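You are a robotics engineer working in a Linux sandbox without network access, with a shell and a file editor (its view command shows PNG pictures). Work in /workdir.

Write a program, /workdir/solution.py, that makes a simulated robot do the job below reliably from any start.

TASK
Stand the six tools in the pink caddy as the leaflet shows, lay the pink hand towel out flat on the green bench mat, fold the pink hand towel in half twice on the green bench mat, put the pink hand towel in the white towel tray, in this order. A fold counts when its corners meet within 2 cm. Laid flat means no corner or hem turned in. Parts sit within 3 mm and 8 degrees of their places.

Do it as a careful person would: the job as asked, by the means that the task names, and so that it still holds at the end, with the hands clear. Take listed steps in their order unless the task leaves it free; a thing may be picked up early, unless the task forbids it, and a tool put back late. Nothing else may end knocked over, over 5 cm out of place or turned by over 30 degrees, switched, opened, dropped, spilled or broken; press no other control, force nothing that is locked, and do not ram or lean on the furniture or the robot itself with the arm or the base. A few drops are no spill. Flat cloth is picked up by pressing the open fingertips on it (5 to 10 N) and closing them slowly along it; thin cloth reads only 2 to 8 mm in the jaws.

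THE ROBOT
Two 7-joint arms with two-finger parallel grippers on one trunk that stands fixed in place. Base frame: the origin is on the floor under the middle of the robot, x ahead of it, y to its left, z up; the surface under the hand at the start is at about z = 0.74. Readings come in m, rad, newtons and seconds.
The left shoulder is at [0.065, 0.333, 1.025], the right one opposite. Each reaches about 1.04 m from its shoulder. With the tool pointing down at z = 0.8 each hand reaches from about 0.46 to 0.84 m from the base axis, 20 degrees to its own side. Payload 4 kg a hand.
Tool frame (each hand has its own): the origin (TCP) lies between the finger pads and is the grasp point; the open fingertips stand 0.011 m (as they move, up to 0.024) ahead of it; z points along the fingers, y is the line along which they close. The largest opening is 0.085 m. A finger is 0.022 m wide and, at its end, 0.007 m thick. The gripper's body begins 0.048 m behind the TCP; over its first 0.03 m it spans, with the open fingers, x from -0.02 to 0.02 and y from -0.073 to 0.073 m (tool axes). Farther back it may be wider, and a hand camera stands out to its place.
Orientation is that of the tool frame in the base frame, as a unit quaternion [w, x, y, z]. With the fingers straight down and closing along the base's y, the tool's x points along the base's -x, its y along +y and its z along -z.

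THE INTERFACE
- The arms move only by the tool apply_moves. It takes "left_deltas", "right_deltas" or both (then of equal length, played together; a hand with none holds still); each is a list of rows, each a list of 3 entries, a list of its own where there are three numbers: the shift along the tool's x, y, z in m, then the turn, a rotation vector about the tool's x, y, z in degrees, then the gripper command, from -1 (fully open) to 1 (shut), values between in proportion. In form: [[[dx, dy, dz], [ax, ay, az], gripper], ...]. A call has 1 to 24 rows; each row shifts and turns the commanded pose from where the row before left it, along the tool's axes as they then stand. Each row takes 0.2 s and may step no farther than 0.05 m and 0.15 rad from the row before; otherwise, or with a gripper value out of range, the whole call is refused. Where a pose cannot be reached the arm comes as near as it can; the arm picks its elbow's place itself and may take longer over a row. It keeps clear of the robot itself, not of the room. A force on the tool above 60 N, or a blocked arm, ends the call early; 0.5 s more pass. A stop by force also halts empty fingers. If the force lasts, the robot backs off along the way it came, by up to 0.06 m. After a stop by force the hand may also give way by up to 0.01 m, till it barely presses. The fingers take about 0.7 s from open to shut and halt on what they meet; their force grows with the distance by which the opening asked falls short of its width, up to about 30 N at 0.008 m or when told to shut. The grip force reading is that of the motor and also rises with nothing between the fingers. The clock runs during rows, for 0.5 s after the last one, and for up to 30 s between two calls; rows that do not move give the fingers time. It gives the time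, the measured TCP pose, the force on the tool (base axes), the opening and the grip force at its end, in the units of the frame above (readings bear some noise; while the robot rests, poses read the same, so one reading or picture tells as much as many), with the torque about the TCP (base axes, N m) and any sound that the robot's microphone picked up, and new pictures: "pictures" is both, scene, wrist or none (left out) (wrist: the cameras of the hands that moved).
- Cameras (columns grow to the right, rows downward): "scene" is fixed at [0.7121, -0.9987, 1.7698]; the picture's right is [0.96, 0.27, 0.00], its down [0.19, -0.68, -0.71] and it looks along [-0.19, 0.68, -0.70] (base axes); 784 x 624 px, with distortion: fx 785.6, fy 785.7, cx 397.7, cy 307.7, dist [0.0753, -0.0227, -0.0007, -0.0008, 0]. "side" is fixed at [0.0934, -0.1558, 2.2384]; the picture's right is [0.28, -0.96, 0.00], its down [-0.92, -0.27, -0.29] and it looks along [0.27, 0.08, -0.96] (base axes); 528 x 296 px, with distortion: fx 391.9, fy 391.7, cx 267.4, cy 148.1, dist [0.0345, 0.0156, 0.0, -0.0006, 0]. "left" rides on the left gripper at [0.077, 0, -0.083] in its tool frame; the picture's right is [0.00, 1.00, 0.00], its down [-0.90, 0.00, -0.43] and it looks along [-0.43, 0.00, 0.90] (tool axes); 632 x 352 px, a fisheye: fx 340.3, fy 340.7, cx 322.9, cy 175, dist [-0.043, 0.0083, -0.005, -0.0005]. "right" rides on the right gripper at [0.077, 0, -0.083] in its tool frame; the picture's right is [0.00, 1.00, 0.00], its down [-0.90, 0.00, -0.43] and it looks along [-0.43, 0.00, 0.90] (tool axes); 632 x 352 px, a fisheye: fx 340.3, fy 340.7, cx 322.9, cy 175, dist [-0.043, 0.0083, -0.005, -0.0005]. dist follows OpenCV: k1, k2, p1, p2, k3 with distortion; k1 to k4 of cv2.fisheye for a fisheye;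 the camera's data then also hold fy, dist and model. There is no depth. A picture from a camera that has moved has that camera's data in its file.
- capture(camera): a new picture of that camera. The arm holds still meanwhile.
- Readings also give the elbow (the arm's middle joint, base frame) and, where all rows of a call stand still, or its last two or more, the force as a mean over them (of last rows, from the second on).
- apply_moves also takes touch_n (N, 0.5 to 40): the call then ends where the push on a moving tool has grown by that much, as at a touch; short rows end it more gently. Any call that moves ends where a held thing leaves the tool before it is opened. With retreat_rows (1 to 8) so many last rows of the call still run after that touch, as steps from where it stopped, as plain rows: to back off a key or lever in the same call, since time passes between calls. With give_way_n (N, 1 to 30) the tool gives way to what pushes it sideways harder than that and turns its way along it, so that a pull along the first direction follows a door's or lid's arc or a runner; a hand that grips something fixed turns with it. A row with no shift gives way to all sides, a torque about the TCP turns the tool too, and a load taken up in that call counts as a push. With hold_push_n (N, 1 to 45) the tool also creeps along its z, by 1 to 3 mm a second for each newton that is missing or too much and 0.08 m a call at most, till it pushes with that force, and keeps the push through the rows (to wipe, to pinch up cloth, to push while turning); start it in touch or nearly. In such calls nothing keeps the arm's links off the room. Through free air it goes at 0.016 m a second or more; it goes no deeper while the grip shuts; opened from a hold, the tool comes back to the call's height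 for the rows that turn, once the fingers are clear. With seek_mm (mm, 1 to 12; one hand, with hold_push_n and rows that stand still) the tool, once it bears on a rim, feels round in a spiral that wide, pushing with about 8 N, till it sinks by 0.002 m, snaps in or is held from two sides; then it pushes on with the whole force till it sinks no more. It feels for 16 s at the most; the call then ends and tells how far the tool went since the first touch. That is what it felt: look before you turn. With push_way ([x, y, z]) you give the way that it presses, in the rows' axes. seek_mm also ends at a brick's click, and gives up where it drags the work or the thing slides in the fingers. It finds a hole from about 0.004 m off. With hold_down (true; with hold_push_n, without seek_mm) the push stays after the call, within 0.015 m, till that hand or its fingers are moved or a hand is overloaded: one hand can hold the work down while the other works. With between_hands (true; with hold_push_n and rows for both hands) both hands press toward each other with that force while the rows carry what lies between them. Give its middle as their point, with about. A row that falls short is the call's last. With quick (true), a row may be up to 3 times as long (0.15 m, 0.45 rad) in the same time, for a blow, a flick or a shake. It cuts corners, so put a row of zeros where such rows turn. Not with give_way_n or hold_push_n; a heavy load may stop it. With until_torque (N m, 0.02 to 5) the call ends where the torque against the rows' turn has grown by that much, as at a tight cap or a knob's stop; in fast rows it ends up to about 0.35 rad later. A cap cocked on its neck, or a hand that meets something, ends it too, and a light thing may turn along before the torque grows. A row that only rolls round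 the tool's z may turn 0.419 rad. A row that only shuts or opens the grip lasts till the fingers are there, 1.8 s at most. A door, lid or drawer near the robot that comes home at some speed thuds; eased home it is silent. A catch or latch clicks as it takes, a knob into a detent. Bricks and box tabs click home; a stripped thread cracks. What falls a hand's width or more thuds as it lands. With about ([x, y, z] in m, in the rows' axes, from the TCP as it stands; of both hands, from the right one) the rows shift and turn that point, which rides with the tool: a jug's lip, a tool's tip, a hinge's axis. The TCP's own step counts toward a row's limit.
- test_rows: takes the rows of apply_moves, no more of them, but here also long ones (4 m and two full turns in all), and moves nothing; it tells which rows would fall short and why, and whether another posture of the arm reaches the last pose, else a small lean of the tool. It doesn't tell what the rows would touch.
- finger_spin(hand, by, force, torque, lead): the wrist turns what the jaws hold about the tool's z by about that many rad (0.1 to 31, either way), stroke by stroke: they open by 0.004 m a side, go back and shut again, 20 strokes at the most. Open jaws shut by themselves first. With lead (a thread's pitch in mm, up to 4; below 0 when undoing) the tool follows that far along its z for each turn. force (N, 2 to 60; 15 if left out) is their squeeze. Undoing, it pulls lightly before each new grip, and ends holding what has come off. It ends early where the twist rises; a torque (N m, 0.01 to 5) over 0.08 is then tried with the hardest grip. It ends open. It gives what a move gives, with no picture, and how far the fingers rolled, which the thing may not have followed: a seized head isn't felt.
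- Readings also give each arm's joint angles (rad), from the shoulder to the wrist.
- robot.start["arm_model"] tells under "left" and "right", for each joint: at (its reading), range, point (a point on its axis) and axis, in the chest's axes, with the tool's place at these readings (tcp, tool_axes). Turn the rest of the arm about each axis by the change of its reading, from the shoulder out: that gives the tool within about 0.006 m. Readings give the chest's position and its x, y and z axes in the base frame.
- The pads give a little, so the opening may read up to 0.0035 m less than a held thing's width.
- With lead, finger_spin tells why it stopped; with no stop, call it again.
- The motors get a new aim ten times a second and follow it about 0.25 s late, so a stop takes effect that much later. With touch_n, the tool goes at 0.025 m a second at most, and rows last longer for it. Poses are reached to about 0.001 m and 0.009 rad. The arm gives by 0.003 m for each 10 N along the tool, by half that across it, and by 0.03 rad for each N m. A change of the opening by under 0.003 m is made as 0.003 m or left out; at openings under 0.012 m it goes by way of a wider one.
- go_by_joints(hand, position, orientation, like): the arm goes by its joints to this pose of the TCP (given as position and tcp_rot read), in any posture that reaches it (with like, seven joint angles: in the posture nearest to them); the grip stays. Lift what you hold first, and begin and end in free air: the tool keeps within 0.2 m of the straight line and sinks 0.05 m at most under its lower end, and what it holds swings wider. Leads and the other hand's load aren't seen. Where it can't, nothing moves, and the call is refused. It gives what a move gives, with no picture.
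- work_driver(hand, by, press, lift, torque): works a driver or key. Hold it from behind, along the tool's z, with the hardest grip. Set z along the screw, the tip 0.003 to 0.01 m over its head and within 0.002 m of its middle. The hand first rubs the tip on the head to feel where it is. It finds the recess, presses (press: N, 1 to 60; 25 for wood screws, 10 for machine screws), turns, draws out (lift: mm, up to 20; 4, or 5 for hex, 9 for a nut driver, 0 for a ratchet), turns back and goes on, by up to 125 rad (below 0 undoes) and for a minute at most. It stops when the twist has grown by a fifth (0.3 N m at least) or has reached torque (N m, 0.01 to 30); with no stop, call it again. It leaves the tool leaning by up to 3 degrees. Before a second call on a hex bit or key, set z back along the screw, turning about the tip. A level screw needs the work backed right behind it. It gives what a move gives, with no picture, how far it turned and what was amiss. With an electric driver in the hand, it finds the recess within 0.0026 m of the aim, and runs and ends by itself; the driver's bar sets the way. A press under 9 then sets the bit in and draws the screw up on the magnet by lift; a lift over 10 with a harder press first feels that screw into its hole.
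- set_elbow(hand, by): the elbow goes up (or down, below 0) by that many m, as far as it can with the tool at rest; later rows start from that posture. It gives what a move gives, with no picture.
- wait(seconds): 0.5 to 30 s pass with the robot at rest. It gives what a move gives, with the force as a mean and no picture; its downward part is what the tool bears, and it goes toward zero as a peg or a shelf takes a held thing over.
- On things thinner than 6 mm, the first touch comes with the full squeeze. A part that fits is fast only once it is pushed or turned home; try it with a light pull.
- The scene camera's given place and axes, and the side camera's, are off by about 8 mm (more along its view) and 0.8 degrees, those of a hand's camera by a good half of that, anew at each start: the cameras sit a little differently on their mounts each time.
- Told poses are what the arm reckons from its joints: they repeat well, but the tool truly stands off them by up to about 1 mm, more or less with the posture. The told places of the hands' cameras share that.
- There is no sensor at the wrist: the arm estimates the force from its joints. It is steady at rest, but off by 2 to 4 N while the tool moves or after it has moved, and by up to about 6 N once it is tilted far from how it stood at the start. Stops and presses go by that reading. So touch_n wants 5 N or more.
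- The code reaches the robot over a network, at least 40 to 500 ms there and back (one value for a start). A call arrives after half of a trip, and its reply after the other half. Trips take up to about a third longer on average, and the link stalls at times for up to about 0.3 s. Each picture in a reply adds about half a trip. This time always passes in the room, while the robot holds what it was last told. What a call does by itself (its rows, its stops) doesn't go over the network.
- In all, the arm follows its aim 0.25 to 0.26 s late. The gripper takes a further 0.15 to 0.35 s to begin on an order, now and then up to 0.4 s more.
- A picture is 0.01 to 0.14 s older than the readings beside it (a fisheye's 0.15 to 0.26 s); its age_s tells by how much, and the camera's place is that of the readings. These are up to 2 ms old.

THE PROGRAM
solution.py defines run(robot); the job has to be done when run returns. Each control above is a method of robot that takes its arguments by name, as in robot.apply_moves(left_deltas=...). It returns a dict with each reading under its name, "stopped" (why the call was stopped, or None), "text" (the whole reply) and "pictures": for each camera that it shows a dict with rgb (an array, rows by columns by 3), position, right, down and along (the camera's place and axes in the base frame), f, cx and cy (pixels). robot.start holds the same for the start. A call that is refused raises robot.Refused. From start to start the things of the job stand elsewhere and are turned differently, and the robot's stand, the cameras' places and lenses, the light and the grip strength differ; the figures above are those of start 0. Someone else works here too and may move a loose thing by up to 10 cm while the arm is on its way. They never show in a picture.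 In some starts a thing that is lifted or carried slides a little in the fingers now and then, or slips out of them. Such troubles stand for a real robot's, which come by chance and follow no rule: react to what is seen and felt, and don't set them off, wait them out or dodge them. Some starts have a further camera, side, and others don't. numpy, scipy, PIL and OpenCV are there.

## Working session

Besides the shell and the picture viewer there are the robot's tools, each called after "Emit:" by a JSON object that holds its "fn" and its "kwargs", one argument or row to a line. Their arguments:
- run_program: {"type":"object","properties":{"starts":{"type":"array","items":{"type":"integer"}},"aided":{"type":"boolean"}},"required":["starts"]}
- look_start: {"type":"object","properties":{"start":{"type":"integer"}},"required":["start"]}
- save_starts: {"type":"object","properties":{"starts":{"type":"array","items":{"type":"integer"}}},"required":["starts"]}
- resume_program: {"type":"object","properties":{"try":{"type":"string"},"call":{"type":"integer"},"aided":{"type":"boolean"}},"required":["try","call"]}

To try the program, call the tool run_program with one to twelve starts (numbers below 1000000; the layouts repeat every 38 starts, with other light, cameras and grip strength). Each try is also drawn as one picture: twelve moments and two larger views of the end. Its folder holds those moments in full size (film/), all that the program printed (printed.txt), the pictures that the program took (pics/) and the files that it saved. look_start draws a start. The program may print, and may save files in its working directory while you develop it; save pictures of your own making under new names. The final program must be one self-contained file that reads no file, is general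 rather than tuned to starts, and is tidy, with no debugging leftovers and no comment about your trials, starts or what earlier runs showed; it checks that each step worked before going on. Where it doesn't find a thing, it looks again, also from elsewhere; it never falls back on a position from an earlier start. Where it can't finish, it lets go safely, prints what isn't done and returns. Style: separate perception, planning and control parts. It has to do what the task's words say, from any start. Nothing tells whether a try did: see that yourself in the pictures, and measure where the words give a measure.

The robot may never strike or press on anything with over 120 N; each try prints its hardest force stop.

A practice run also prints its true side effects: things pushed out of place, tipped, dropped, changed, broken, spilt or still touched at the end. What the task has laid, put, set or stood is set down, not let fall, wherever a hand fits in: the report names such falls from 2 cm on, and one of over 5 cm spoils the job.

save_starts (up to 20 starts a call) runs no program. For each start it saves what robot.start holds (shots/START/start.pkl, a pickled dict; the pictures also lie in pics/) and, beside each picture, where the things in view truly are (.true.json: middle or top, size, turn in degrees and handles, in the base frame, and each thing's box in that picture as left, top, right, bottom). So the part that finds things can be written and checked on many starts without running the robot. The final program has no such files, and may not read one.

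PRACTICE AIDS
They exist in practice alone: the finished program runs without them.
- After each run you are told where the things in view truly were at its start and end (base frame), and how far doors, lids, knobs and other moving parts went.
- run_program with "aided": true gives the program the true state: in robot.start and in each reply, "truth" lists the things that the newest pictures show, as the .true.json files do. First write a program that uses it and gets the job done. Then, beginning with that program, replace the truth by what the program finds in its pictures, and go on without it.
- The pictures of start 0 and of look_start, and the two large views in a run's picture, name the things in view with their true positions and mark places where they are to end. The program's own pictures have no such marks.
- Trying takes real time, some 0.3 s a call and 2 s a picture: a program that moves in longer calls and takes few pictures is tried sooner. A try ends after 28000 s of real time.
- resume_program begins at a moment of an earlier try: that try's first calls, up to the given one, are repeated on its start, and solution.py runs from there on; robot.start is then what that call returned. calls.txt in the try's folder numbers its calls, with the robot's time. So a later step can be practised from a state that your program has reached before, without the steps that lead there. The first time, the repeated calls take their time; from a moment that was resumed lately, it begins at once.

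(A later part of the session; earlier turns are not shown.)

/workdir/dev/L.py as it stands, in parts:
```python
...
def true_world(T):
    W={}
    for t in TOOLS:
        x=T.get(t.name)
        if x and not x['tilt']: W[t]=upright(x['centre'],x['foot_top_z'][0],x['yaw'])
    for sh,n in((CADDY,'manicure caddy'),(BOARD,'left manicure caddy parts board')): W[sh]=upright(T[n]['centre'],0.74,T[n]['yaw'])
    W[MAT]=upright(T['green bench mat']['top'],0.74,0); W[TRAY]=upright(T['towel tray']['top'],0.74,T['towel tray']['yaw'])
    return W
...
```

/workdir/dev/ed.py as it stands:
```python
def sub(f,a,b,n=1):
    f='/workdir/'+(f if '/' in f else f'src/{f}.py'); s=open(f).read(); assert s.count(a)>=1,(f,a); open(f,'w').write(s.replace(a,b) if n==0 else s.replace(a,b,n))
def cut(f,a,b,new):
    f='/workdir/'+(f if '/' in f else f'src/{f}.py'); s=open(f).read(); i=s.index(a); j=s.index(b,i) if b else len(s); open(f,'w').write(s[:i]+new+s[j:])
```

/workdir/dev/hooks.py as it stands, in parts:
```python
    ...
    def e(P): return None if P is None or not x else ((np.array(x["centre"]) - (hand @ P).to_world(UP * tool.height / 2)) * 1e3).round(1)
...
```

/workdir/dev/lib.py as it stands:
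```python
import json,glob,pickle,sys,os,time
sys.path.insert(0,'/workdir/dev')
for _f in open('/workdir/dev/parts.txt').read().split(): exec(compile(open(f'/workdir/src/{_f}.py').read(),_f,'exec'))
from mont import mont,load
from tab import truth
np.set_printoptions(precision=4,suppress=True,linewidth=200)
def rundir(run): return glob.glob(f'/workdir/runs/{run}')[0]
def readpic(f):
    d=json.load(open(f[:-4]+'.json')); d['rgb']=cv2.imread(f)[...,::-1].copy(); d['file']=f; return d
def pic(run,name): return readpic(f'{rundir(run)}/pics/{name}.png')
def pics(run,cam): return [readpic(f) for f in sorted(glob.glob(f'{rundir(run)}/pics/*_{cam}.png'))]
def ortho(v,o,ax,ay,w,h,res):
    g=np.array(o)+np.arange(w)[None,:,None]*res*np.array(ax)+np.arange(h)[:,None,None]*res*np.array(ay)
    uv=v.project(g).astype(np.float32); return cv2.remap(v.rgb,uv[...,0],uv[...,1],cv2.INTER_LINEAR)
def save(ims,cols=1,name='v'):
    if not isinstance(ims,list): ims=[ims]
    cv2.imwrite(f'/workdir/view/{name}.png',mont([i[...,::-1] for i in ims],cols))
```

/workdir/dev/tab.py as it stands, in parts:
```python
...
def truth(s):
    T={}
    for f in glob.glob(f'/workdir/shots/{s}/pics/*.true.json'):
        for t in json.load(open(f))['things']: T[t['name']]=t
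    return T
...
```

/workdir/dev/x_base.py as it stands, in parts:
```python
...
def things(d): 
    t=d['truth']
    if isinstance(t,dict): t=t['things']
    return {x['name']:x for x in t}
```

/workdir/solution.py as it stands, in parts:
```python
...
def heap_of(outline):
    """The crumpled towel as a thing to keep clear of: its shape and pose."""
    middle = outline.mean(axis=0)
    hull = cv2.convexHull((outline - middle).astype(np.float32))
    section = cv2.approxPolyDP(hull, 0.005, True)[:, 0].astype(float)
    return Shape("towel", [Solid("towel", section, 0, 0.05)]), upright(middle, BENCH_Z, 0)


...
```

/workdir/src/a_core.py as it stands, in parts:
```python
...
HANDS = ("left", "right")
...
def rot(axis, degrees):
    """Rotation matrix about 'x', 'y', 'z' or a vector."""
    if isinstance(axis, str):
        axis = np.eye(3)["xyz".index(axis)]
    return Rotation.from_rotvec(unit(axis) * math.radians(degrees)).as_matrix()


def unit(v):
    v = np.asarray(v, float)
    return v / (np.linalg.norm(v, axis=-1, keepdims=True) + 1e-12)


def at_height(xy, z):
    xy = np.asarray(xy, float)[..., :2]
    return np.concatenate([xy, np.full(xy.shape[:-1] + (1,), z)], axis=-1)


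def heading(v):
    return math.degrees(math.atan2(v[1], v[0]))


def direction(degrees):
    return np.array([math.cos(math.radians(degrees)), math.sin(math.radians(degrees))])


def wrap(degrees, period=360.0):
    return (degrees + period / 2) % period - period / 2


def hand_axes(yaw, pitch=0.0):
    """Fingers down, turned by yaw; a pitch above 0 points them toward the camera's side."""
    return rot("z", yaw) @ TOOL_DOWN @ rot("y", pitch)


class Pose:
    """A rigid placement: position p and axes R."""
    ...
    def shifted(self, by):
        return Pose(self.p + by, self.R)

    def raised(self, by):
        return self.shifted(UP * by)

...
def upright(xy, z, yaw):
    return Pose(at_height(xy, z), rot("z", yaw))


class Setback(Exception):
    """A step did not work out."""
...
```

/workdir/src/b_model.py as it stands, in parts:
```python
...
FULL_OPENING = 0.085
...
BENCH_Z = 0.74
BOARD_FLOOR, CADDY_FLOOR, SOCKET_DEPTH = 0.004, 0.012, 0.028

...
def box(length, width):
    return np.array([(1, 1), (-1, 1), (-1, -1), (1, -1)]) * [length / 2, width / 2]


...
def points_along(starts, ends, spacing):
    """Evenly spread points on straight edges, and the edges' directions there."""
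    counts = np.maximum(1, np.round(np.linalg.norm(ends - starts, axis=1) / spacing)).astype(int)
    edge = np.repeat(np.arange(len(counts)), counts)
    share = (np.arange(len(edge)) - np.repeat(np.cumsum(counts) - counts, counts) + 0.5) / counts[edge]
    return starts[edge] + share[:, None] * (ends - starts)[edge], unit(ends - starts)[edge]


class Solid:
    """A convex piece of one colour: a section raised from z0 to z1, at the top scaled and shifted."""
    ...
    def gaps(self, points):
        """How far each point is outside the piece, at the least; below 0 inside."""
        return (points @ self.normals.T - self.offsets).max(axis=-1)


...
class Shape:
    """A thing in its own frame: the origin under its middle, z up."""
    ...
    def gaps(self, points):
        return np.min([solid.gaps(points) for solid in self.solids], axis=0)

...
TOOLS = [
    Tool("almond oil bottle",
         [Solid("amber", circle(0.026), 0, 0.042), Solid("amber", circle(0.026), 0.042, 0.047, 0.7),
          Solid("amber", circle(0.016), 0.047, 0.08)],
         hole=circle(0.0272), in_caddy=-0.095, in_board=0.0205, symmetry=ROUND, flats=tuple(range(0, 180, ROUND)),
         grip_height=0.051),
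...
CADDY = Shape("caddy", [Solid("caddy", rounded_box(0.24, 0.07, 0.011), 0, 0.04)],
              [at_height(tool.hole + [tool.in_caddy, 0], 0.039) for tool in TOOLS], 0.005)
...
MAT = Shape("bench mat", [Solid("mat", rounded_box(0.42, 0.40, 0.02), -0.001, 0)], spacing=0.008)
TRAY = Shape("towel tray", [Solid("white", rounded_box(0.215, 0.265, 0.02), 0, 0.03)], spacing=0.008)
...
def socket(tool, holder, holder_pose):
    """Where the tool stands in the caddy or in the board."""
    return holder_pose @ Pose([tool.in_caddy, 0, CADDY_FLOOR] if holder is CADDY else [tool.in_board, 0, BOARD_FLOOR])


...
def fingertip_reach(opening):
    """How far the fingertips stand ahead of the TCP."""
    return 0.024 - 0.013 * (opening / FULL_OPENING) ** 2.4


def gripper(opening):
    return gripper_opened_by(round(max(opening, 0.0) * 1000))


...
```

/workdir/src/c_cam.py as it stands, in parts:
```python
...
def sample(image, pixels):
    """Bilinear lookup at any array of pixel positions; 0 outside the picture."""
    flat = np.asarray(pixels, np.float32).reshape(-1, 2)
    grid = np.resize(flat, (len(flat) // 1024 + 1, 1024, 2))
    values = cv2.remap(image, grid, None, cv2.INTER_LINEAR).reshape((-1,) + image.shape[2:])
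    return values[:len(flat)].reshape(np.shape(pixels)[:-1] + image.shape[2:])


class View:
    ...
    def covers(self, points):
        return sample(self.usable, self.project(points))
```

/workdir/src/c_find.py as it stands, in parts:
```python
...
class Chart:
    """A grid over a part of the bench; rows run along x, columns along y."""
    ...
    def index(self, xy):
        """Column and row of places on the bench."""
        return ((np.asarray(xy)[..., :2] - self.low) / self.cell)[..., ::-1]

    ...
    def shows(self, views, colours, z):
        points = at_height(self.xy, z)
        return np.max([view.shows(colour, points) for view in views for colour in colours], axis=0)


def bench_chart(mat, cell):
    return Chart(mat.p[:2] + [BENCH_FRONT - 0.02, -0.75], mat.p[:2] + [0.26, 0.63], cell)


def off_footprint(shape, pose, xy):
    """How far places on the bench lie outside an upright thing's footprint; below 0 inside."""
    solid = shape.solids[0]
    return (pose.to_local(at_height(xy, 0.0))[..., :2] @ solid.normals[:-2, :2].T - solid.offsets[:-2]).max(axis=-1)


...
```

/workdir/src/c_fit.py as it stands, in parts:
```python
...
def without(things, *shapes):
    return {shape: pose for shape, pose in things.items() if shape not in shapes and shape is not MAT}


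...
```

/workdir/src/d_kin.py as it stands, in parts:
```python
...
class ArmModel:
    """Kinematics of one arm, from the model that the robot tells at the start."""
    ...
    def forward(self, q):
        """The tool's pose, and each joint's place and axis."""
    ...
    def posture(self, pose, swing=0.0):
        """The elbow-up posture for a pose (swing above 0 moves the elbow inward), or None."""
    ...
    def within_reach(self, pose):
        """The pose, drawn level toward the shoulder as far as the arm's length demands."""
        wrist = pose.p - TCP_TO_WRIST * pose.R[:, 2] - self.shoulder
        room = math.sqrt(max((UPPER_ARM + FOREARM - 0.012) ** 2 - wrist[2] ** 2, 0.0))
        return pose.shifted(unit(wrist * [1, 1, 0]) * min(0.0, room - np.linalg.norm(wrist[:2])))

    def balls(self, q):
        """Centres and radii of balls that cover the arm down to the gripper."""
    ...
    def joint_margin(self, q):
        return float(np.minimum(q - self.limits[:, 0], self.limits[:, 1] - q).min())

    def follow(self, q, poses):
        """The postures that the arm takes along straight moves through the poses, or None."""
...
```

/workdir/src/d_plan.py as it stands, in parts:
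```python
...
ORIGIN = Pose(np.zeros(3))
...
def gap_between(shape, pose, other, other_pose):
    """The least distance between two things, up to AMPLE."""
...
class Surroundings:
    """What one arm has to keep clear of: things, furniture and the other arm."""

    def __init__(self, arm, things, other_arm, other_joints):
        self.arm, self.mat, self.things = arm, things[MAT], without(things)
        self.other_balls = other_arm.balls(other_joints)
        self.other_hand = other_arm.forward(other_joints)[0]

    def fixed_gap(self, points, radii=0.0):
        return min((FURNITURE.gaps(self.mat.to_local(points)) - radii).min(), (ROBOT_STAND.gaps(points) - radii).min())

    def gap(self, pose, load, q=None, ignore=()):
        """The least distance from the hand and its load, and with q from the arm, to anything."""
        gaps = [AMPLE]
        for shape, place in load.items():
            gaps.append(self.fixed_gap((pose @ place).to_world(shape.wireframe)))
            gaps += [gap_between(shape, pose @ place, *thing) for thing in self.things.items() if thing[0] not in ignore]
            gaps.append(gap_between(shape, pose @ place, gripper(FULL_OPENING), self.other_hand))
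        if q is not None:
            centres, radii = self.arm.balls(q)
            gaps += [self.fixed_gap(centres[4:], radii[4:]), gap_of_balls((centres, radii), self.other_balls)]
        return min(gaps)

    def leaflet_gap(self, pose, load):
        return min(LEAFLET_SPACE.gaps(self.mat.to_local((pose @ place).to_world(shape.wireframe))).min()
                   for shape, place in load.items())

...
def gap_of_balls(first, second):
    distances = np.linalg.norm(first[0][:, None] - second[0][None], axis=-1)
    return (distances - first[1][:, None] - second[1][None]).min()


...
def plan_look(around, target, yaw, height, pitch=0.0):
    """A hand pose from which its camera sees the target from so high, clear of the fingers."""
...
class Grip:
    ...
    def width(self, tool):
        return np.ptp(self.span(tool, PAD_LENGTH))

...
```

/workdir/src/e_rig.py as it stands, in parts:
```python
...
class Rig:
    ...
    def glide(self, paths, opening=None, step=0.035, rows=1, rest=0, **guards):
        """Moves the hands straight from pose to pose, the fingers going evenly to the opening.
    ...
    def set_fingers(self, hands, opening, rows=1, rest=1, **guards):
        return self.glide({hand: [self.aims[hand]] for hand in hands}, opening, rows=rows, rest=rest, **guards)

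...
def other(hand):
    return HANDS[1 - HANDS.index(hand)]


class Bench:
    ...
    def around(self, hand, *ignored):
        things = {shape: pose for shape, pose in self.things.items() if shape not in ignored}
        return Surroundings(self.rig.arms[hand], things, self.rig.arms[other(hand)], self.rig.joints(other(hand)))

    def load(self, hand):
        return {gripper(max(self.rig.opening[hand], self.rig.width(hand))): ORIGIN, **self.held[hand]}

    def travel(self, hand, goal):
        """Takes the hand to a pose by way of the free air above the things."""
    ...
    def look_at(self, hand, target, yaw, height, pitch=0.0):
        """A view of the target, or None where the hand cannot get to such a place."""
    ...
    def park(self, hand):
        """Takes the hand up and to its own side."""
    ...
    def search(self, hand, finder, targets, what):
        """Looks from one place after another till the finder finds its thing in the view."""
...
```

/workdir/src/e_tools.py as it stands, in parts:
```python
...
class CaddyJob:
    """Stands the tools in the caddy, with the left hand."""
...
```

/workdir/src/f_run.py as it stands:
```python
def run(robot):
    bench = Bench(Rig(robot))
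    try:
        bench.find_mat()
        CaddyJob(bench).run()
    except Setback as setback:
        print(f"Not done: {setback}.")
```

View /workdir/view/v.png

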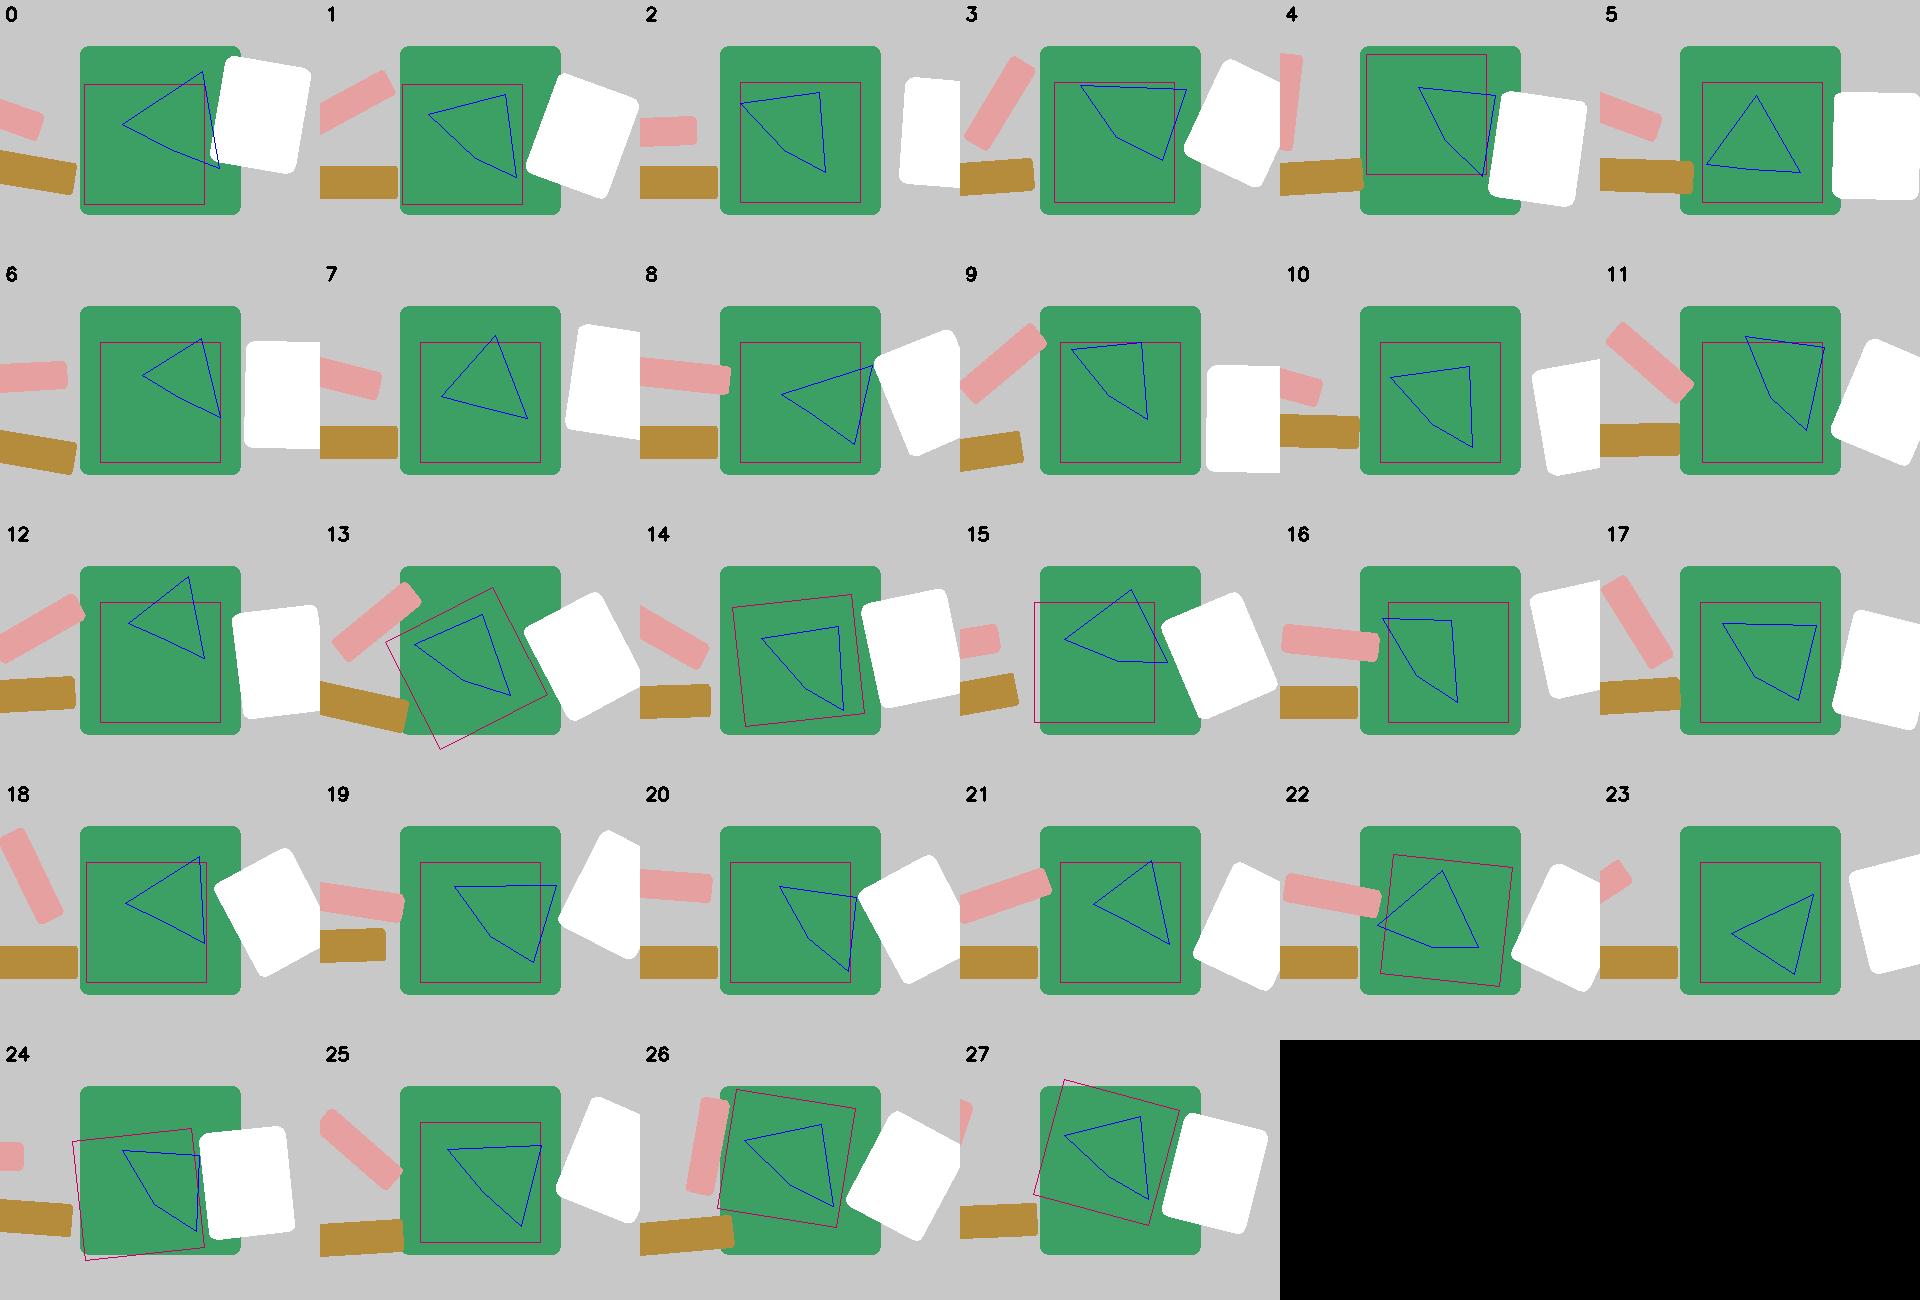

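```bash
cd /workdir && cat > src/c_towel.py <<'EOF'


# ---------------------------------------------------------------- the towel's outline

OUTLINE_STEP = 0.002


def towel_outline(views, mat, z=BENCH_Z + CLOTH):
    """The outline of the towel from above, counterclockwise in even steps, or None."""
    chart = bench_chart(mat, 0.001)
    mask = cv2.GaussianBlur(chart.shows(views, ["towel"], z), (0, 0), 1.0) > 0.5
    contours, _ = cv2.findContours(mask.astype(np.uint8), cv2.RETR_EXTERNAL, cv2.CHAIN_APPROX_NONE)
    if not contours:
        return None
    outline = ndimage.gaussian_filter1d(chart.place(max(contours, key=cv2.contourArea)[:, 0]), 1.5, axis=0, mode="wrap")
    if abs(area_of(outline)) < 0.004:
        return None
    outline = np.r_[outline, outline[:1]][::int(np.sign(area_of(outline)))]
    along = np.r_[0, np.cumsum(np.linalg.norm(np.diff(outline, axis=0), axis=1))]
    steps = np.arange(0, along[-1], OUTLINE_STEP)
    return np.stack([np.interp(steps, along, outline[:, k]) for k in range(2)], axis=1)


def cross(a, b):
    return a[..., 0] * b[..., 1] - a[..., 1] * b[..., 0]


def area_of(outline):
    return cross(outline, np.roll(outline, -1, axis=0)).sum() / 2


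def seen_whole(outline, view):
    """Whether the view shows the bench all round the outline."""
    outward = unit(np.roll(outline, -3, axis=0) - np.roll(outline, 3, axis=0))[:, ::-1] * [1, -1]
    return (view.covers(at_height(outline + 0.005 * outward, BENCH_Z)) < 0.5).sum() < 3


def heap_of(outline):
    """The crumpled towel as a thing to keep clear of: its shape and pose."""
    middle = outline.mean(axis=0)
    hull = cv2.convexHull((outline - middle).astype(np.float32))
    section = cv2.approxPolyDP(hull, 0.005, True)[:, 0].astype(float)
    return Shape("towel", [Solid("towel", section, 0, 0.05)]), upright(middle, BENCH_Z, 0)


@dataclass(eq=False)
class Tip:
    """A point of the outline that stands out, and the headings in which the outline comes and goes."""
    point: np.ndarray
    coming: float
    going: float

    @property
    def angle(self):
        return 180 - wrap(self.going - self.coming)

    @property
    def outward(self):
        return self.coming + wrap(self.going - self.coming) / 2 - 90


def tips_of(outline):
    def ahead(steps):
        return np.roll(outline, -steps, axis=0)

    before, after = unit(outline - ahead(-10)), unit(ahead(10) - outline)
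    turn = np.degrees(np.arctan2(cross(before, after), (before * after).sum(axis=1)))
    peaks = np.flatnonzero((turn >= ndimage.maximum_filter1d(turn, 21, mode="wrap")) & (turn > 30))
    return [Tip(outline[k], heading(ahead(-3)[k] - ahead(-16)[k]), heading(ahead(16)[k] - ahead(3)[k])) for k in peaks]


class Sheet:
    """The four-sided figure that fits an outline: its corners, counterclockwise, and how well it fits."""

    def __init__(self, outline):
        self.outline = outline
        corners = cv2.boxPoints(cv2.minAreaRect((outline * 1000).astype(np.float32))).astype(float) / 1000
        self.corners = corners[::int(np.sign(area_of(corners)))]
        for _ in range(3):
            depths = self.depths(outline)
            nearest = np.abs(depths).argmin(axis=1)
            lines = [self.side_line(k, outline[nearest == k]) for k in range(4)]
            self.corners = np.array([p + u * cross(q - p, v) / cross(u, v)
                                     for (p, u), (q, v) in zip(lines[-1:] + lines, lines)])
        self.dent = np.abs(self.depths(outline).min(axis=1)).max()
        self.bluntness = np.linalg.norm(self.corners[:, None] - outline, axis=-1).min(axis=1)

    @property
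    def edges(self):
        return np.roll(self.corners, -1, axis=0) - self.corners

    @property
    def sides(self):
        return np.linalg.norm(self.edges, axis=1)

    @property
    def middle(self):
        return self.corners.mean(axis=0)

    def depths(self, points):
        """How far inside each of the sides the points lie."""
        return cross(unit(self.edges), points[:, None] - self.corners)

    def side_line(self, k, points):
        """A point on the line that fits the points of a side, and its direction."""
        along = unit(self.edges[k])
        if len(points) < 15:
            return self.corners[k], along
        vx, vy, x, y = cv2.fitLine((points * 1000).astype(np.float32), cv2.DIST_HUBER, 1.0, 0.01, 0.01).ravel()
        fitted = np.array([vx, vy], float)
        return np.array([x, y], float) / 1000, fitted if abs(fitted @ along) > 0.9 else along

    def toward(self, bearing):
        """The number of the side that faces most nearly this way."""
        return int(cross(direction(bearing), unit(self.edges)).argmax())

    def is_flat(self):
        return (np.abs(self.sides - TOWEL).max() < 0.012 and self.bluntness.max() < 0.008 and self.dent < 0.008
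                and area_of(self.outline) > 0.96 * TOWEL ** 2)

    def is_folded(self, times):
        sides = np.sort(self.sides)
        wanted = [TOWEL / 2] * 2 + [TOWEL / times] * 2
        return np.abs(sides - wanted).max() < 0.02 and self.dent < 0.015
EOF
cat > src/d_cloth.py <<'EOF'


# ---------------------------------------------------------------- pinching and laying cloth

PINCH_OPENING = 0.03
HOVER = 0.06


@dataclass
class Pinch:
    """Where on the towel a hand takes hold: for each turn off the best closing line, the place.

    The best closing line has the heading outward, toward the edge that will lead.
    """
    outward: float
    places: dict
    opening: float = PINCH_OPENING


@dataclass
class Lay:
    """How hanging cloth is laid: the hands end about a point, going the way, at most span apart."""
    end: np.ndarray
    way: float
    length: float
    span: float = 0.0
    drag: float = 0.04
    floor: float = BENCH_Z

    def curve(self, side, span):
        """The fingertips' way on one side (1 is left, going forward): it keeps the cloth just taut."""
        share = np.linspace(1, 0, 9)
        back = (self.length + self.drag) * share ** 2
        xy = self.end + side * span / 2 * direction(self.way + 90) - np.outer(back, direction(self.way))
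        return np.c_[xy, self.floor + 0.01 + (self.length + 0.01) * share]


def by_fingertips(point, R, opening=0.0):
    """The hand's pose with the middle of its fingertips at the point."""
    return Pose(point - R[:, 2] * fingertip_reach(opening), R)


@dataclass
class Hold:
    """One hand's part in a carry: its pose at the pinch, and its axes and side while it lays."""
    pinch: Pose
    axes: np.ndarray
    side: int
    cost: float

    def laying(self, lay, span):
        return [by_fingertips(point, self.axes) for point in lay.curve(self.side, span)]

    def lifting(self, lay, span):
        top = self.laying(lay, span)[0]
        halfway = self.pinch.toward(top, 0.5)
        return [self.pinch.raised(0.04), halfway.raised(0.15 * (top.p[2] - self.pinch.p[2])), top]


def place_for_fingers(outline, tip, outward):
    """The place nearest to the tip at which both open fingertips stand on the cloth, or None."""
    chart = Chart(tip.point - 0.1, tip.point + 0.1, 0.001)
    mask = cv2.fillPoly(np.zeros(chart.xy.shape[:2], np.uint8), [np.round(chart.index(outline)).astype(np.int32)], 1)
    places = chart.xy[40:-40, 40:-40].reshape(-1, 2)
    soles = [along * direction(outward) + across * direction(outward + 90)
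             for along in (-PINCH_OPENING / 2 - 0.008, 0, PINCH_OPENING / 2 + 0.008) for across in (-0.012, 0.012)]
    places = places[np.all([sample(mask.astype(np.float32), chart.index(places + sole)) > 0.5 for sole in soles], axis=0)]
    return places[np.linalg.norm(places - tip.point, axis=1).argmin()] if len(places) else None


def pinch_at_tip(outline, tip, outward):
    places = {turn: place_for_fingers(outline, tip, outward + turn) for turn in (0, 20, -20, 40, -40, 65, -65, 90)}
    return Pinch(outward, {turn: place for turn, place in places.items() if place is not None})


def edges_to_take(outline, tips):
    """Pairs of tips that may be the ends of an edge, with the edge's outward heading; the likeliest first."""
    found = []
    for first, second in itertools.permutations(tips, 2):
        edge = second.point - first.point
        length, outward = np.linalg.norm(edge), heading(edge) - 90
        beyond = ((outline - first.point) @ direction(outward)).max()
        if 0.11 < length < TOWEL + 0.015 and beyond < 0.06 and abs(wrap(outward, 180)) < 70:
            unlike = sum(abs(tip.angle - 90) for tip in (first, second))
            found.append((length - 0.001 * unlike - 0.5 * beyond - 0.0003 * abs(wrap(outward, 180)), first, second, outward))
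    return sorted(found, key=lambda pair: -pair[0])


def plan_spread_place(things):
    """Where the open towel is clear of all things and lies best on the mat: its middle and its turn."""
    rim = at_height(box(TOWEL, TOWEL), 0.0)
    rim = np.r_[rim, points_along(rim, np.roll(rim, -1, axis=0), 0.01)[0]]
    shifts = Chart((-0.07, -0.08), (0.045, 0.1), 0.005).xy.reshape(-1, 2)
    best, most = None, -np.inf
    for turn in range(-30, 31, 3):
        points = things[MAT].p[:2] + shifts[:, None] + (rim @ rot("z", turn).T)[:, :2]
        room = np.min([off_footprint(shape, pose, points).min(axis=1) for shape, pose in without(things).items()], axis=0)
        overhang = off_footprint(MAT, things[MAT], points).max(axis=1)
        merit = (2 * np.minimum(room, 0.012) + 0.5 * np.minimum(room, 0.035) - np.maximum(overhang, -0.01)
                 - 0.3 * np.maximum(overhang, -0.03) - 0.1 * np.linalg.norm(shifts - [-0.02, 0], axis=1) - 1e-4 * abs(turn))
        if merit.max() > most:
            best, most = (things[MAT].p[:2] + shifts[merit.argmax()], turn), merit.max()
    return best


def ways_to_hold(around, pinch, lay, side):
    """The holds that one hand can take at a pinch and keep through the lay, the best first."""
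    holds = []
    for (turn, place), flip, pitch in itertools.product(pinch.places.items(), (90, -90), (0, 12, -12, 24, -24)):
        R = hand_axes(pinch.outward + turn + flip, pitch)
        pose = by_fingertips(at_height(place, BENCH_Z + CLOTH + 0.011 * abs(R[2, 0])), R, pinch.opening)
        holds.append(Hold(pose, hand_axes(lay.way + turn + flip), side, abs(turn) / 20 + abs(pitch) / 20))
    return sorted(holds, key=lambda hold: hold.cost)


def postures_along(around, hold, lay, span):
    """The arm's postures at the poses of a carry, where it can follow them and keeps clear; else None."""
    arm, hand = around.arm, {gripper(PINCH_OPENING): ORIGIN}
    poses = [hold.pinch.raised(HOVER), hold.pinch] + hold.lifting(lay, span) + hold.laying(lay, lay.span)[::2]
    q, postures = arm.posture(poses[0]), []
    for pose in poses:
        steps = None if q is None else arm.follow(q, [pose])
        if steps is None or arm.joint_margin(steps[-1]) < 0.1 or steps[-1][3] < 0.2:
            return None
        q = steps[-1]
        postures.append((pose, q))
    clear = all(min(around.gap(pose, hand, q), around.leaflet_gap(pose, hand) + 0.02) > 0.002 for pose, q in postures)
    return postures if clear else None


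def hands_apart(arms, first, second):
    hand = gripper(PINCH_OPENING)
    return all(gap_between(hand, a, hand, b) > 0.012 and gap_of_balls(arms[0].balls(qa), arms[1].balls(qb)) > 0.01
               for (a, qa), (b, qb) in zip(first, second))


def plan_carry(arounds, pinches, lay):
    """How the hands take hold at their pinches, so that they can lift the towel and lay it; or None."""
    hands = list(pinches)
    if not all(pinch.places for pinch in pinches.values()):
        return None
    points = [next(iter(pinch.places.values())) for pinch in pinches.values()]
    span, options = np.linalg.norm(points[0] - points[-1]), []
    for hand, point in zip(hands, points):
        side = int(np.sign(cross(direction(pinches[hand].outward), 2 * point - points[0] - points[-1])))
        found = []
        for hold in ways_to_hold(arounds[hand], pinches[hand], lay, side):
            if len(found) >= (1 if len(hands) == 1 else 8) or arounds[hand].arm.posture(hold.pinch.raised(HOVER)) is None:
                continue
            for tilt in (0, 15, 30, 45):
                tilted = Hold(hold.pinch, rot("y", -tilt) @ hold.axes, side, hold.cost + tilt / 60)
                postures = postures_along(arounds[hand], tilted, lay, span)
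                if postures is not None:
                    found.append((tilted, postures))
                    break
        options.append(found)
    for choice in sorted(itertools.product(*options), key=lambda choice: sum(hold.cost for hold, _ in choice)):
        if len(hands) == 1 or hands_apart([arounds[hand].arm for hand in hands], choice[0][1], choice[1][1]):
            return {hand: hold for hand, (hold, _) in zip(hands, choice)}
    return None


def by_hands(pinches):
    """Two pinches, given to the hands on their sides."""
    return dict(zip(HANDS, sorted(pinches, key=lambda pinch: -max([p[1] for p in pinch.places.values()], default=0))))


def plan_spreading(arounds, outline, place, last_way):
    """A carry that takes the towel by the ends of an edge and lays it out at the place: holds and lay."""
    (middle, turn), tips = place, tips_of(outline)
    edges = edges_to_take(outline, tips)
    edges.sort(key=lambda edge: 0.03 * (last_way is not None and abs(wrap(edge[3] - last_way)) < 90) - edge[0])
    for _, first, second, outward in edges[:5]:
        way = turn + 180 * (abs(wrap(outward)) > 90)
        lay = Lay(middle + (TOWEL / 2 - 0.03) * direction(way), way, TOWEL - 0.03, TOWEL - 0.026)
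        pinches = [pinch_at_tip(outline, tip, outward + np.clip(wrap(along - 90 - outward), -40, 40))
                   for tip, along in ((first, first.going), (second, second.coming))]
        holds = plan_carry(arounds, by_hands(pinches), lay)
        if holds:
            return holds, lay
    for tip, hand in itertools.product(sorted(tips, key=lambda tip: abs(tip.angle - 90)), HANDS):
        lay = Lay(middle + 0.12 * direction(turn + (40 if hand == "left" else -40)), turn + (40 if hand == "left" else -40), 0.25)
        holds = plan_carry({hand: arounds[hand]}, {hand: pinch_at_tip(outline, tip, tip.outward)}, lay)
        if holds:
            return holds, lay
    return None


def plan_first_fold(arounds, sheet, place):
    """Taken by the middles of its left and right edges, the towel hangs folded in half."""
    middle, turn = place
    k = sheet.toward(90)
    ends = [sheet.corners[side] + sheet.edges[side] / 2 for side in (k, (k + 2) % 4)]
    inward = unit(ends[1] - ends[0])
    for way in (turn + 180, turn):
        outward = heading(inward) + 90 + (way - turn)
        pinches = [Pinch(outward, {0: end + sign * 0.014 * inward}) for end, sign in zip(ends, (1, -1))]
        lay = Lay(middle + (TOWEL / 4 - 0.02) * direction(way), way, TOWEL / 2 - 0.015, np.linalg.norm(ends[1] - ends[0]) - 0.028, 0.03)
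        holds = plan_carry(arounds, by_hands(pinches), lay)
        if holds:
            return holds, lay
    return None


def plan_second_fold(arounds, sheet, place, opening):
    """Taken by its middle, the strip hangs folded in half."""
    middle, turn = place
    k = int(sheet.sides.argmax())
    for hand, way in itertools.product(HANDS[::-1], (turn - 90, turn + 90)):
        outward = way + wrap(heading(sheet.edges[k] - sheet.edges[(k + 2) % 4]) - way, 180)
        lay = Lay(middle + (TOWEL / 4 - 0.02) * direction(way), way, TOWEL / 2 - opening / 2, 0.0, 0.03)
        holds = plan_carry(arounds, {hand: Pinch(outward, {0: sheet.middle}, opening)}, lay)
        if holds:
            return holds, lay
    return None
EOF
cat > src/e_towel.py <<'EOF'


# ---------------------------------------------------------------- the towel


class TowelJob:
    """Spreads the towel, folds it twice and puts it in the tray."""

    eye = "left"

    def __init__(self, bench):
        self.bench, self.rig, self.things = bench, bench.rig, bench.things
        self.place, self.last_way = None, None

    def arounds(self):
        return {hand: Surroundings(self.rig.arms[hand], self.things) for hand in HANDS}

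    def look(self, target=None):
        """The towel's outline."""
        target = self.things[MAT].p[:2] if self.place is None else self.place[0]
        self.bench.park(other(self.eye))
        views = []
        for yaw, height in ((180, 0.5), (180, 0.55), (90, 0.5), (270, 0.5)):
            view = self.bench.look_at(self.eye, target, yaw, height, 8)
            if view is None:
                continue
            views.append(view)
            outline = towel_outline([view], self.things[MAT])
            if outline is not None:
                if seen_whole(outline, view):
                    self.view = view
                    return outline
                target = (outline.min(axis=0) + outline.max(axis=0)) / 2
        outline = towel_outline(views, self.things[MAT]) if views else None
        if outline is None:
            raise Setback("the towel was not found")
        self.view = views[-1]
        return outline

    def find_tray(self):
        mat = self.things[MAT].p
        self.things[TRAY] = find_tray(self.view, self.things[MAT]) or self.bench.search(
            self.eye, lambda view: find_tray(view, self.things[MAT]), [(mat + [0, -0.2, 0], 180), (mat + [0, -0.2, 0], 90)], "tray")
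        self.place = plan_spread_place(self.things)

    def pinch(self, holds, opening, push=8):
        """Presses the open fingertips on the cloth and closes them along it. Gives the widths."""
        bench, rig = self.bench, self.rig
        rig.set_fingers(holds, opening, rest=0)
        if self.eye not in holds:
            bench.park(self.eye)
        for hand, hold in holds.items():
            bench.travel(hand, hold.pinch.raised(HOVER))
        rig.glide({hand: [hold.pinch.raised(0.012)] for hand, hold in holds.items()}, step=0.02)
        rig.set_fingers(holds, None, rows=3, rest=0, hold_push_n=push)
        rig.set_fingers(holds, 0.0, rows=8, rest=1, hold_push_n=push)
        return [rig.width(hand) for hand in holds]

    def let_go(self, hands, way=None):
        rig = self.rig
        ahead = np.zeros(3) if way is None else at_height(0.012 * direction(way), 0.0)
        rig.glide({hand: [rig.aims[hand].shifted(ahead)] for hand in hands}, 0.035, rows=4, rest=1)
        rig.glide({hand: [rig.arms[hand].within_reach(rig.aims[hand].shifted(ahead).raised(HOVER))] for hand in hands}, step=0.02)

    def carry(self, holds, lay, opening=PINCH_OPENING, least=0.0015):
        """Pinches the towel, lifts it till it hangs free, draws it taut and lays it. True if it stayed in hand."""
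        rig = self.rig
        if min(self.pinch(holds, opening)) < least:
            self.let_go(holds)
            return False
        points = [hold.pinch.p for hold in holds.values()]
        span = min(np.linalg.norm(points[0] - points[-1]), lay.span)
        rig.glide({hand: hold.lifting(lay, span) for hand, hold in holds.items()}, step=0.025, rest=1)
        if lay.span > span + 0.002:
            if not rig.glide({hand: hold.laying(lay, lay.span)[:1] for hand, hold in holds.items()}, step=0.005, touch_n=7):
                span = np.linalg.norm(rig.pose("left").p - rig.pose("right").p) - 0.006
            else:
                span = lay.span
        rig.glide({hand: hold.laying(lay, span) for hand, hold in holds.items()}, step=0.025)
        kept = min(rig.width(hand) for hand in holds) > 0.0015
        self.let_go(holds, lay.way)
        return kept

    def spread(self):
        for _ in range(5):
            outline = self.look()
            if self.place is None:
                self.find_tray()
            sheet = Sheet(outline)
            if sheet.is_flat():
                return sheet
            plan = plan_spreading(self.arounds(), outline, self.place, self.last_way)
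            if plan is None:
                raise Setback("the towel cannot be gripped where it lies")
            self.last_way = plan[1].way
            self.carry(*plan)
        raise Setback("the towel does not lie flat")

    def run(self):
        for shape in [shape for shape in self.things if shape.name == "towel"]:
            del self.things[shape]
        sheet = self.spread()
        self.carry(*plan_first_fold(self.arounds(), sheet, self.place))
        sheet = Sheet(self.look())
        for opening in (0.03, 0.05):
            if self.carry(*plan_second_fold(self.arounds(), sheet, self.place, opening), opening, 0.0055):
                break
            sheet = Sheet(self.look())
        sheet = Sheet(self.look())
EOF
echo "a_core b_model c_cam c_fit c_find c_towel d_kin d_plan d_cloth e_rig e_tools e_towel f_run" > dev/parts.txt
cat > /tmp/e3.py <<'EOF'
exec(open('dev/ed.py').read())
sub('b_model','BOARD_FLOOR, CADDY_FLOOR, SOCKET','TOWEL, CLOTH = 0.30, 0.003\nBOARD_FLOOR, CADDY_FLOOR, SOCKET')
cut('d_plan','    def __init__(self, arm, things, other_arm, other_joints):','    def fixed_gap','''    def __init__(self, arm, things, other_arm=None, other_joints=None):
        self.arm, self.mat, self.things = arm, things[MAT], without(things)
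        self.other_balls = other_arm and other_arm.balls(other_joints)
        self.other_hand = other_arm and other_arm.forward(other_joints)[0]

''')
sub('d_plan','''            gaps.append(gap_between(shape, pose @ place, gripper(FULL_OPENING), self.other_hand))
''','''            if self.other_hand:
                gaps.append(gap_between(shape, pose @ place, gripper(FULL_OPENING), self.other_hand))
''')
sub('d_plan','''            gaps += [self.fixed_gap(centres[4:], radii[4:]), gap_of_balls((centres, radii), self.other_balls)]
''','''            gaps.append(self.fixed_gap(centres[4:], radii[4:]))
            if self.other_balls:
                gaps.append(gap_of_balls((centres, radii), self.other_balls))
''')
sub('f_run','''        CaddyJob(bench).run()
''','''        CaddyJob(bench).run()
        TowelJob(bench).run()
''')
EOF
python3 /tmp/e3.py
cat > dev/t12.py <<'EOF'
exec(open('/workdir/dev/L.py').read())
def poly(c):
    c=at_height(c,0); return points_along(c,np.roll(c,-1,0),0.002)[0][:,:2]
def desc(p): return 'NONE' if p is None else ' '.join(f"{h[0]}:y{wrap(H.pinch.yaw+180):.0f} c{H.cost:.1f}" for h,H in p[0].items())+f" w{p[1].way:.0f}"
for s in (map(int,sys.argv[1:]) if sys.argv[1:] else range(28)):
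    T=truth(s); W=true_world(T); D=load(s); A={h:ArmModel(D,h) for h in HANDS}; t0=time.time()
    for t in TOOLS: W[t]=socket(t,CADDY,W[CADDY])
    ar={h:Surroundings(A[h],W) for h in HANDS}; pl=plan_spread_place(W)
    c=np.array(T['pink hand towel']['own_corners'])[:,:2]; e=c[3]-c[2]; n=unit([e[1],-e[0]])
    o=poly(np.array([c[2],c[3],c[3]-n*.15,c[2]-n*.15])); out=[desc(plan_spreading(ar,o,pl,180))]
    R=rot('z',pl[1])[:2,:2]; sq=poly(pl[0]+box(.3,.3)@R.T)
    out+=[desc(plan_spreading(ar,sq,pl,0)),desc(plan_spreading(ar,sq,pl,180)),desc(plan_first_fold(ar,Sheet(sq),pl))]
    out+=[desc(plan_second_fold(ar,Sheet(poly(pl[0]+box(.15,.3)@R.T)),pl,0.03))]
    lk=plan_look(Surroundings(A['left'],W),pl[0],180,0.5,8)
    print(s,(pl[0]-W[MAT].p[:2]).round(3),pl[1],' | '.join(out),lk and (lk.p-W[MAT].p).round(2),f"{time.time()-t0:.0f}s",flush=True)
EOF
python3 dev/t12.py
```

```text
0 [-0.015  0.04 ] 0 l:y123 c0.0 r:y123 c0.0 w0 | l:y-90 c0.0 r:y-90 c0.6 w180 | l:y90 c0.0 r:y90 c0.0 w0 | l:y-90 c0.0 r:y-90 c0.0 w180 | r:y-0 c0.0 w-90 [-0.    0.04  0.41] 9s
1 [-0.025  0.045] 0 l:y105 c0.0 r:y105 c0.0 w0 | l:y-90 c0.5 r:y-90 c0.5 w180 | l:y90 c0.6 r:y90 c0.0 w0 | l:y-90 c0.2 r:y-90 c0.0 w180 | r:y-0 c0.0 w-90 [-0.08  0.05  0.4 ] 8s
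2 [-0.02  0.  ] 0 l:y98 c0.0 r:y98 c0.0 w0 | l:y-90 c0.5 r:y-90 c0.5 w180 | l:y90 c0.0 r:y90 c0.0 w0 | l:y-90 c0.0 r:y-90 c0.0 w180 | r:y0 c0.0 w-90 [-0.08  0.    0.4 ] 7s
3 [-0.02   0.025] 0 l:y88 c1.4 r:y88 c0.0 w0 | l:y-90 c0.5 r:y-90 c0.5 w180 | l:y90 c0.8 r:y90 c0.0 w0 | l:y-90 c0.2 r:y-90 c0.0 w180 | r:y0 c0.0 w-90 [-0.08  0.03  0.4 ] 10s
4 [0.04  0.035] 0 l:y-96 c0.2 r:y84 c0.2 w0 | l:y-90 c0.2 r:y-110 c1.5 w180 | l:y110 c2.5 r:y110 c2.5 w0 | l:y-90 c0.0 r:y-90 c0.0 w180 | r:y0 c0.2 w-90 [0.05 0.03 0.41] 14s
5 [-0.02  -0.005] 0 l:y-36 c0.8 r:y144 c0.8 w0 | l:y-90 c0.8 r:y-90 c0.5 w180 | l:y110 c2.5 r:y70 c1.9 w0 | l:y-90 c0.2 r:y-90 c0.2 w180 | r:y-0 c0.2 w-90 [-0.15 -0.    0.39] 8s
6 [-0.02  0.  ] 0 l:y-58 c0.8 r:y122 c0.0 w0 | l:y-90 c0.5 r:y-90 c0.5 w180 | l:y90 c1.4 r:y90 c0.0 w0 | l:y-90 c0.2 r:y-90 c0.0 w180 | r:y0 c0.0 w-90 [-0.15  0.    0.39] 8s
7 [-0.02  0.  ] 0 l:y-42 c0.6 r:y178 c2.9 w0 | l:y-90 c0.5 r:y-90 c0.5 w180 | l:y90 c0.0 r:y90 c0.8 w0 | l:y-90 c0.0 r:y-90 c0.2 w180 | r:y0 c0.2 w-90 [-0.01 -0.    0.41] 8s
8 [-0.02  -0.005] 0 l:y107 c0.0 r:y107 c0.0 w0 | l:y-90 c0.2 r:y-90 c0.2 w180 | l:y90 c0.0 r:y90 c0.0 w0 | l:y-90 c0.0 r:y-90 c0.0 w180 | r:y0 c0.0 w-90 [-0.01 -0.01  0.41] 7s
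9 [-0.02  0.  ] -3 l:y-84 c0.0 r:y96 c1.2 w-3 | l:y-93 c0.5 r:y-93 c0.5 w177 | l:y87 c0.0 r:y87 c0.6 w-3 | l:y-93 c0.0 r:y-93 c0.2 w177 | r:y-3 c0.2 w-93 [-0.01 -0.    0.41] 8s
10 [-0.02  0.  ] 0 l:y98 c0.0 r:y98 c0.0 w0 | l:y-90 c0.2 r:y-90 c0.2 w180 | l:y90 c0.0 r:y90 c0.0 w0 | l:y-90 c0.0 r:y-90 c0.0 w180 | r:y0 c0.0 w-90 [-0.01 -0.    0.41] 7s
11 [-0.02  -0.005] -3 l:y83 c0.6 r:y83 c0.0 w-3 | l:y-93 c0.5 r:y-93 c0.2 w177 | l:y87 c0.0 r:y87 c0.0 w-3 | l:y-93 c0.0 r:y-93 c0.0 w177 | r:y-3 c0.0 w-93 [-0.08 -0.    0.4 ] 8s
12 [-0.02   0.005] 0 l:y-52 c0.6 r:y168 c3.2 w0 | l:y-90 c0.0 r:y-90 c0.5 w180 | l:y90 c0.0 r:y90 c0.0 w0 | l:y-90 c0.0 r:y-90 c0.0 w180 | r:y0 c0.5 w-90 [-0.01  0.    0.41] 7s
13 [-0.05  0.03] 0 l:y114 c1.4 r:y74 c2.6 w0 | l:y-90 c0.2 r:y-90 c0.2 w180 | l:y70 c1.9 r:y50 c2.0 w0 | l:y-90 c0.0 r:y-90 c0.0 w180 | r:y0 c0.0 w-90 [-0.04  0.03  0.41] 22s
14 [-0.02  0.03] 0 l:y98 c0.0 r:y98 c0.0 w0 | l:y-90 c0.2 r:y-90 c0.2 w180 | l:y90 c0.0 r:y90 c0.0 w0 | l:y-90 c0.0 r:y-90 c0.0 w180 | r:y0 c0.0 w-90 [-0.01  0.03  0.41] 7s
15 [-0.02  0.06] 0 l:y-53 c0.8 r:y167 c3.5 w0 | l:y-90 c0.5 r:y-90 c0.5 w180 | l:y110 c2.5 r:y70 c1.9 w0 | l:y-90 c0.2 r:y-90 c0.2 w180 | r:y-0 c0.2 w-90 [-0.08  0.06  0.4 ] 9s
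16 [-0.02 -0.03] 0 l:y-92 c0.0 r:y88 c0.0 w0 | l:y-90 c0.2 r:y-90 c0.2 w180 | l:y90 c0.0 r:y90 c0.0 w0 | l:y-90 c0.0 r:y-90 c0.0 w180 | r:y0 c0.0 w-90 [-0.01 -0.03  0.41] 8s
17 [-0.02  0.  ] -3 l:y89 c0.0 r:y89 c0.0 w-3 | l:y-93 c0.5 r:y-93 c0.5 w177 | l:y87 c0.6 r:y87 c0.0 w-3 | l:y-93 c0.2 r:y-93 c0.0 w177 | r:y-3 c0.2 w-93 [-0.08  0.    0.4 ] 7s
18 [-0.025  0.035] 0 l:y122 c0.0 r:y122 c0.0 w0 | l:y-90 c0.5 r:y-90 c0.5 w180 | l:y90 c0.0 r:y90 c0.0 w0 | l:y-90 c0.0 r:y-90 c0.0 w180 | r:y0 c0.0 w-90 [-0.08  0.04  0.4 ] 7s
19 [-0.02  0.  ] 0 l:y91 c0.0 r:y91 c0.0 w0 | l:y90 c0.5 r:y-90 c0.2 w180 | l:y90 c0.0 r:y90 c0.0 w0 | l:y-90 c0.0 r:y-90 c0.0 w180 | r:y0 c0.0 w-90 [-0.08  0.    0.4 ] 8s
20 [-0.025  0.03 ] 0 l:y82 c0.0 r:y82 c0.0 w0 | l:y90 c0.0 r:y90 c0.0 w0 | l:y90 c0.0 r:y90 c0.0 w0 | l:y-90 c0.0 r:y-90 c0.0 w180 | r:y0 c0.0 w-90 [-0.01  0.03  0.41] 19s
21 [-0.015 -0.005] -6 l:y-53 c0.0 r:y127 c0.6 w-6 | l:y-96 c0.5 r:y-96 c0.2 w174 | l:y84 c0.0 r:y84 c0.0 w-6 | l:y-96 c0.0 r:y-96 c0.0 w174 | r:y-6 c0.0 w-96 [-0.   -0.01  0.41] 7s
22 [-0.02  -0.015] -3 l:y130 c0.2 r:y130 c0.0 w-3 | l:y-93 c0.5 r:y-93 c0.5 w177 | l:y87 c1.4 r:y87 c0.0 w-3 | l:y-93 c0.2 r:y-93 c0.0 w177 | r:y-3 c0.0 w-93 [-0.08 -0.01  0.4 ] 8s
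23 [-0.02  0.  ] 0 l:y115 c0.0 r:y115 c0.0 w0 | l:y-90 c0.0 r:y-90 c0.2 w180 | l:y90 c0.0 r:y90 c0.0 w0 | l:y-90 c0.0 r:y-90 c0.0 w180 | r:y0 c0.0 w-90 [-0.01 -0.    0.41] 6s
24 [-0.02  0.06] 0 l:y-94 c0.0 r:y86 c0.0 w0 | l:y-90 c0.2 r:y-90 c0.2 w180 | l:y90 c0.0 r:y90 c0.0 w0 | l:y-90 c0.0 r:y-90 c0.0 w180 | r:y0 c0.0 w-90 [-0.01  0.06  0.41] 9s
25 [-0.02  0.  ] 0 l:y92 c0.0 r:y92 c0.0 w0 | l:y-90 c0.2 r:y-90 c0.2 w180 | l:y90 c0.0 r:y90 c0.0 w0 | l:y-90 c0.0 r:y-90 c0.0 w180 | r:y0 c0.0 w-90 [-0.01 -0.    0.41] 7s
26 [0.04 0.03] -9 l:y-78 c0.8 r:y102 c0.6 w-9 | l:y-99 c0.2 r:y-99 c0.2 w171 | l:y-99 c0.2 r:y-99 c0.2 w171 | l:y81 c0.0 r:y-99 c0.0 w171 | r:y-9 c0.0 w-99 [0.05 0.03 0.41] 16s
27 [-0.015  0.05 ] 0 l:y104 c0.0 r:y104 c0.0 w0 | l:y-90 c0.0 r:y-90 c0.2 w180 | l:y90 c0.0 r:y90 c0.0 w0 | l:y-90 c0.0 r:y-90 c0.0 w180 | r:y-0 c0.0 w-90 [-0.    0.05  0.41] 8s
```

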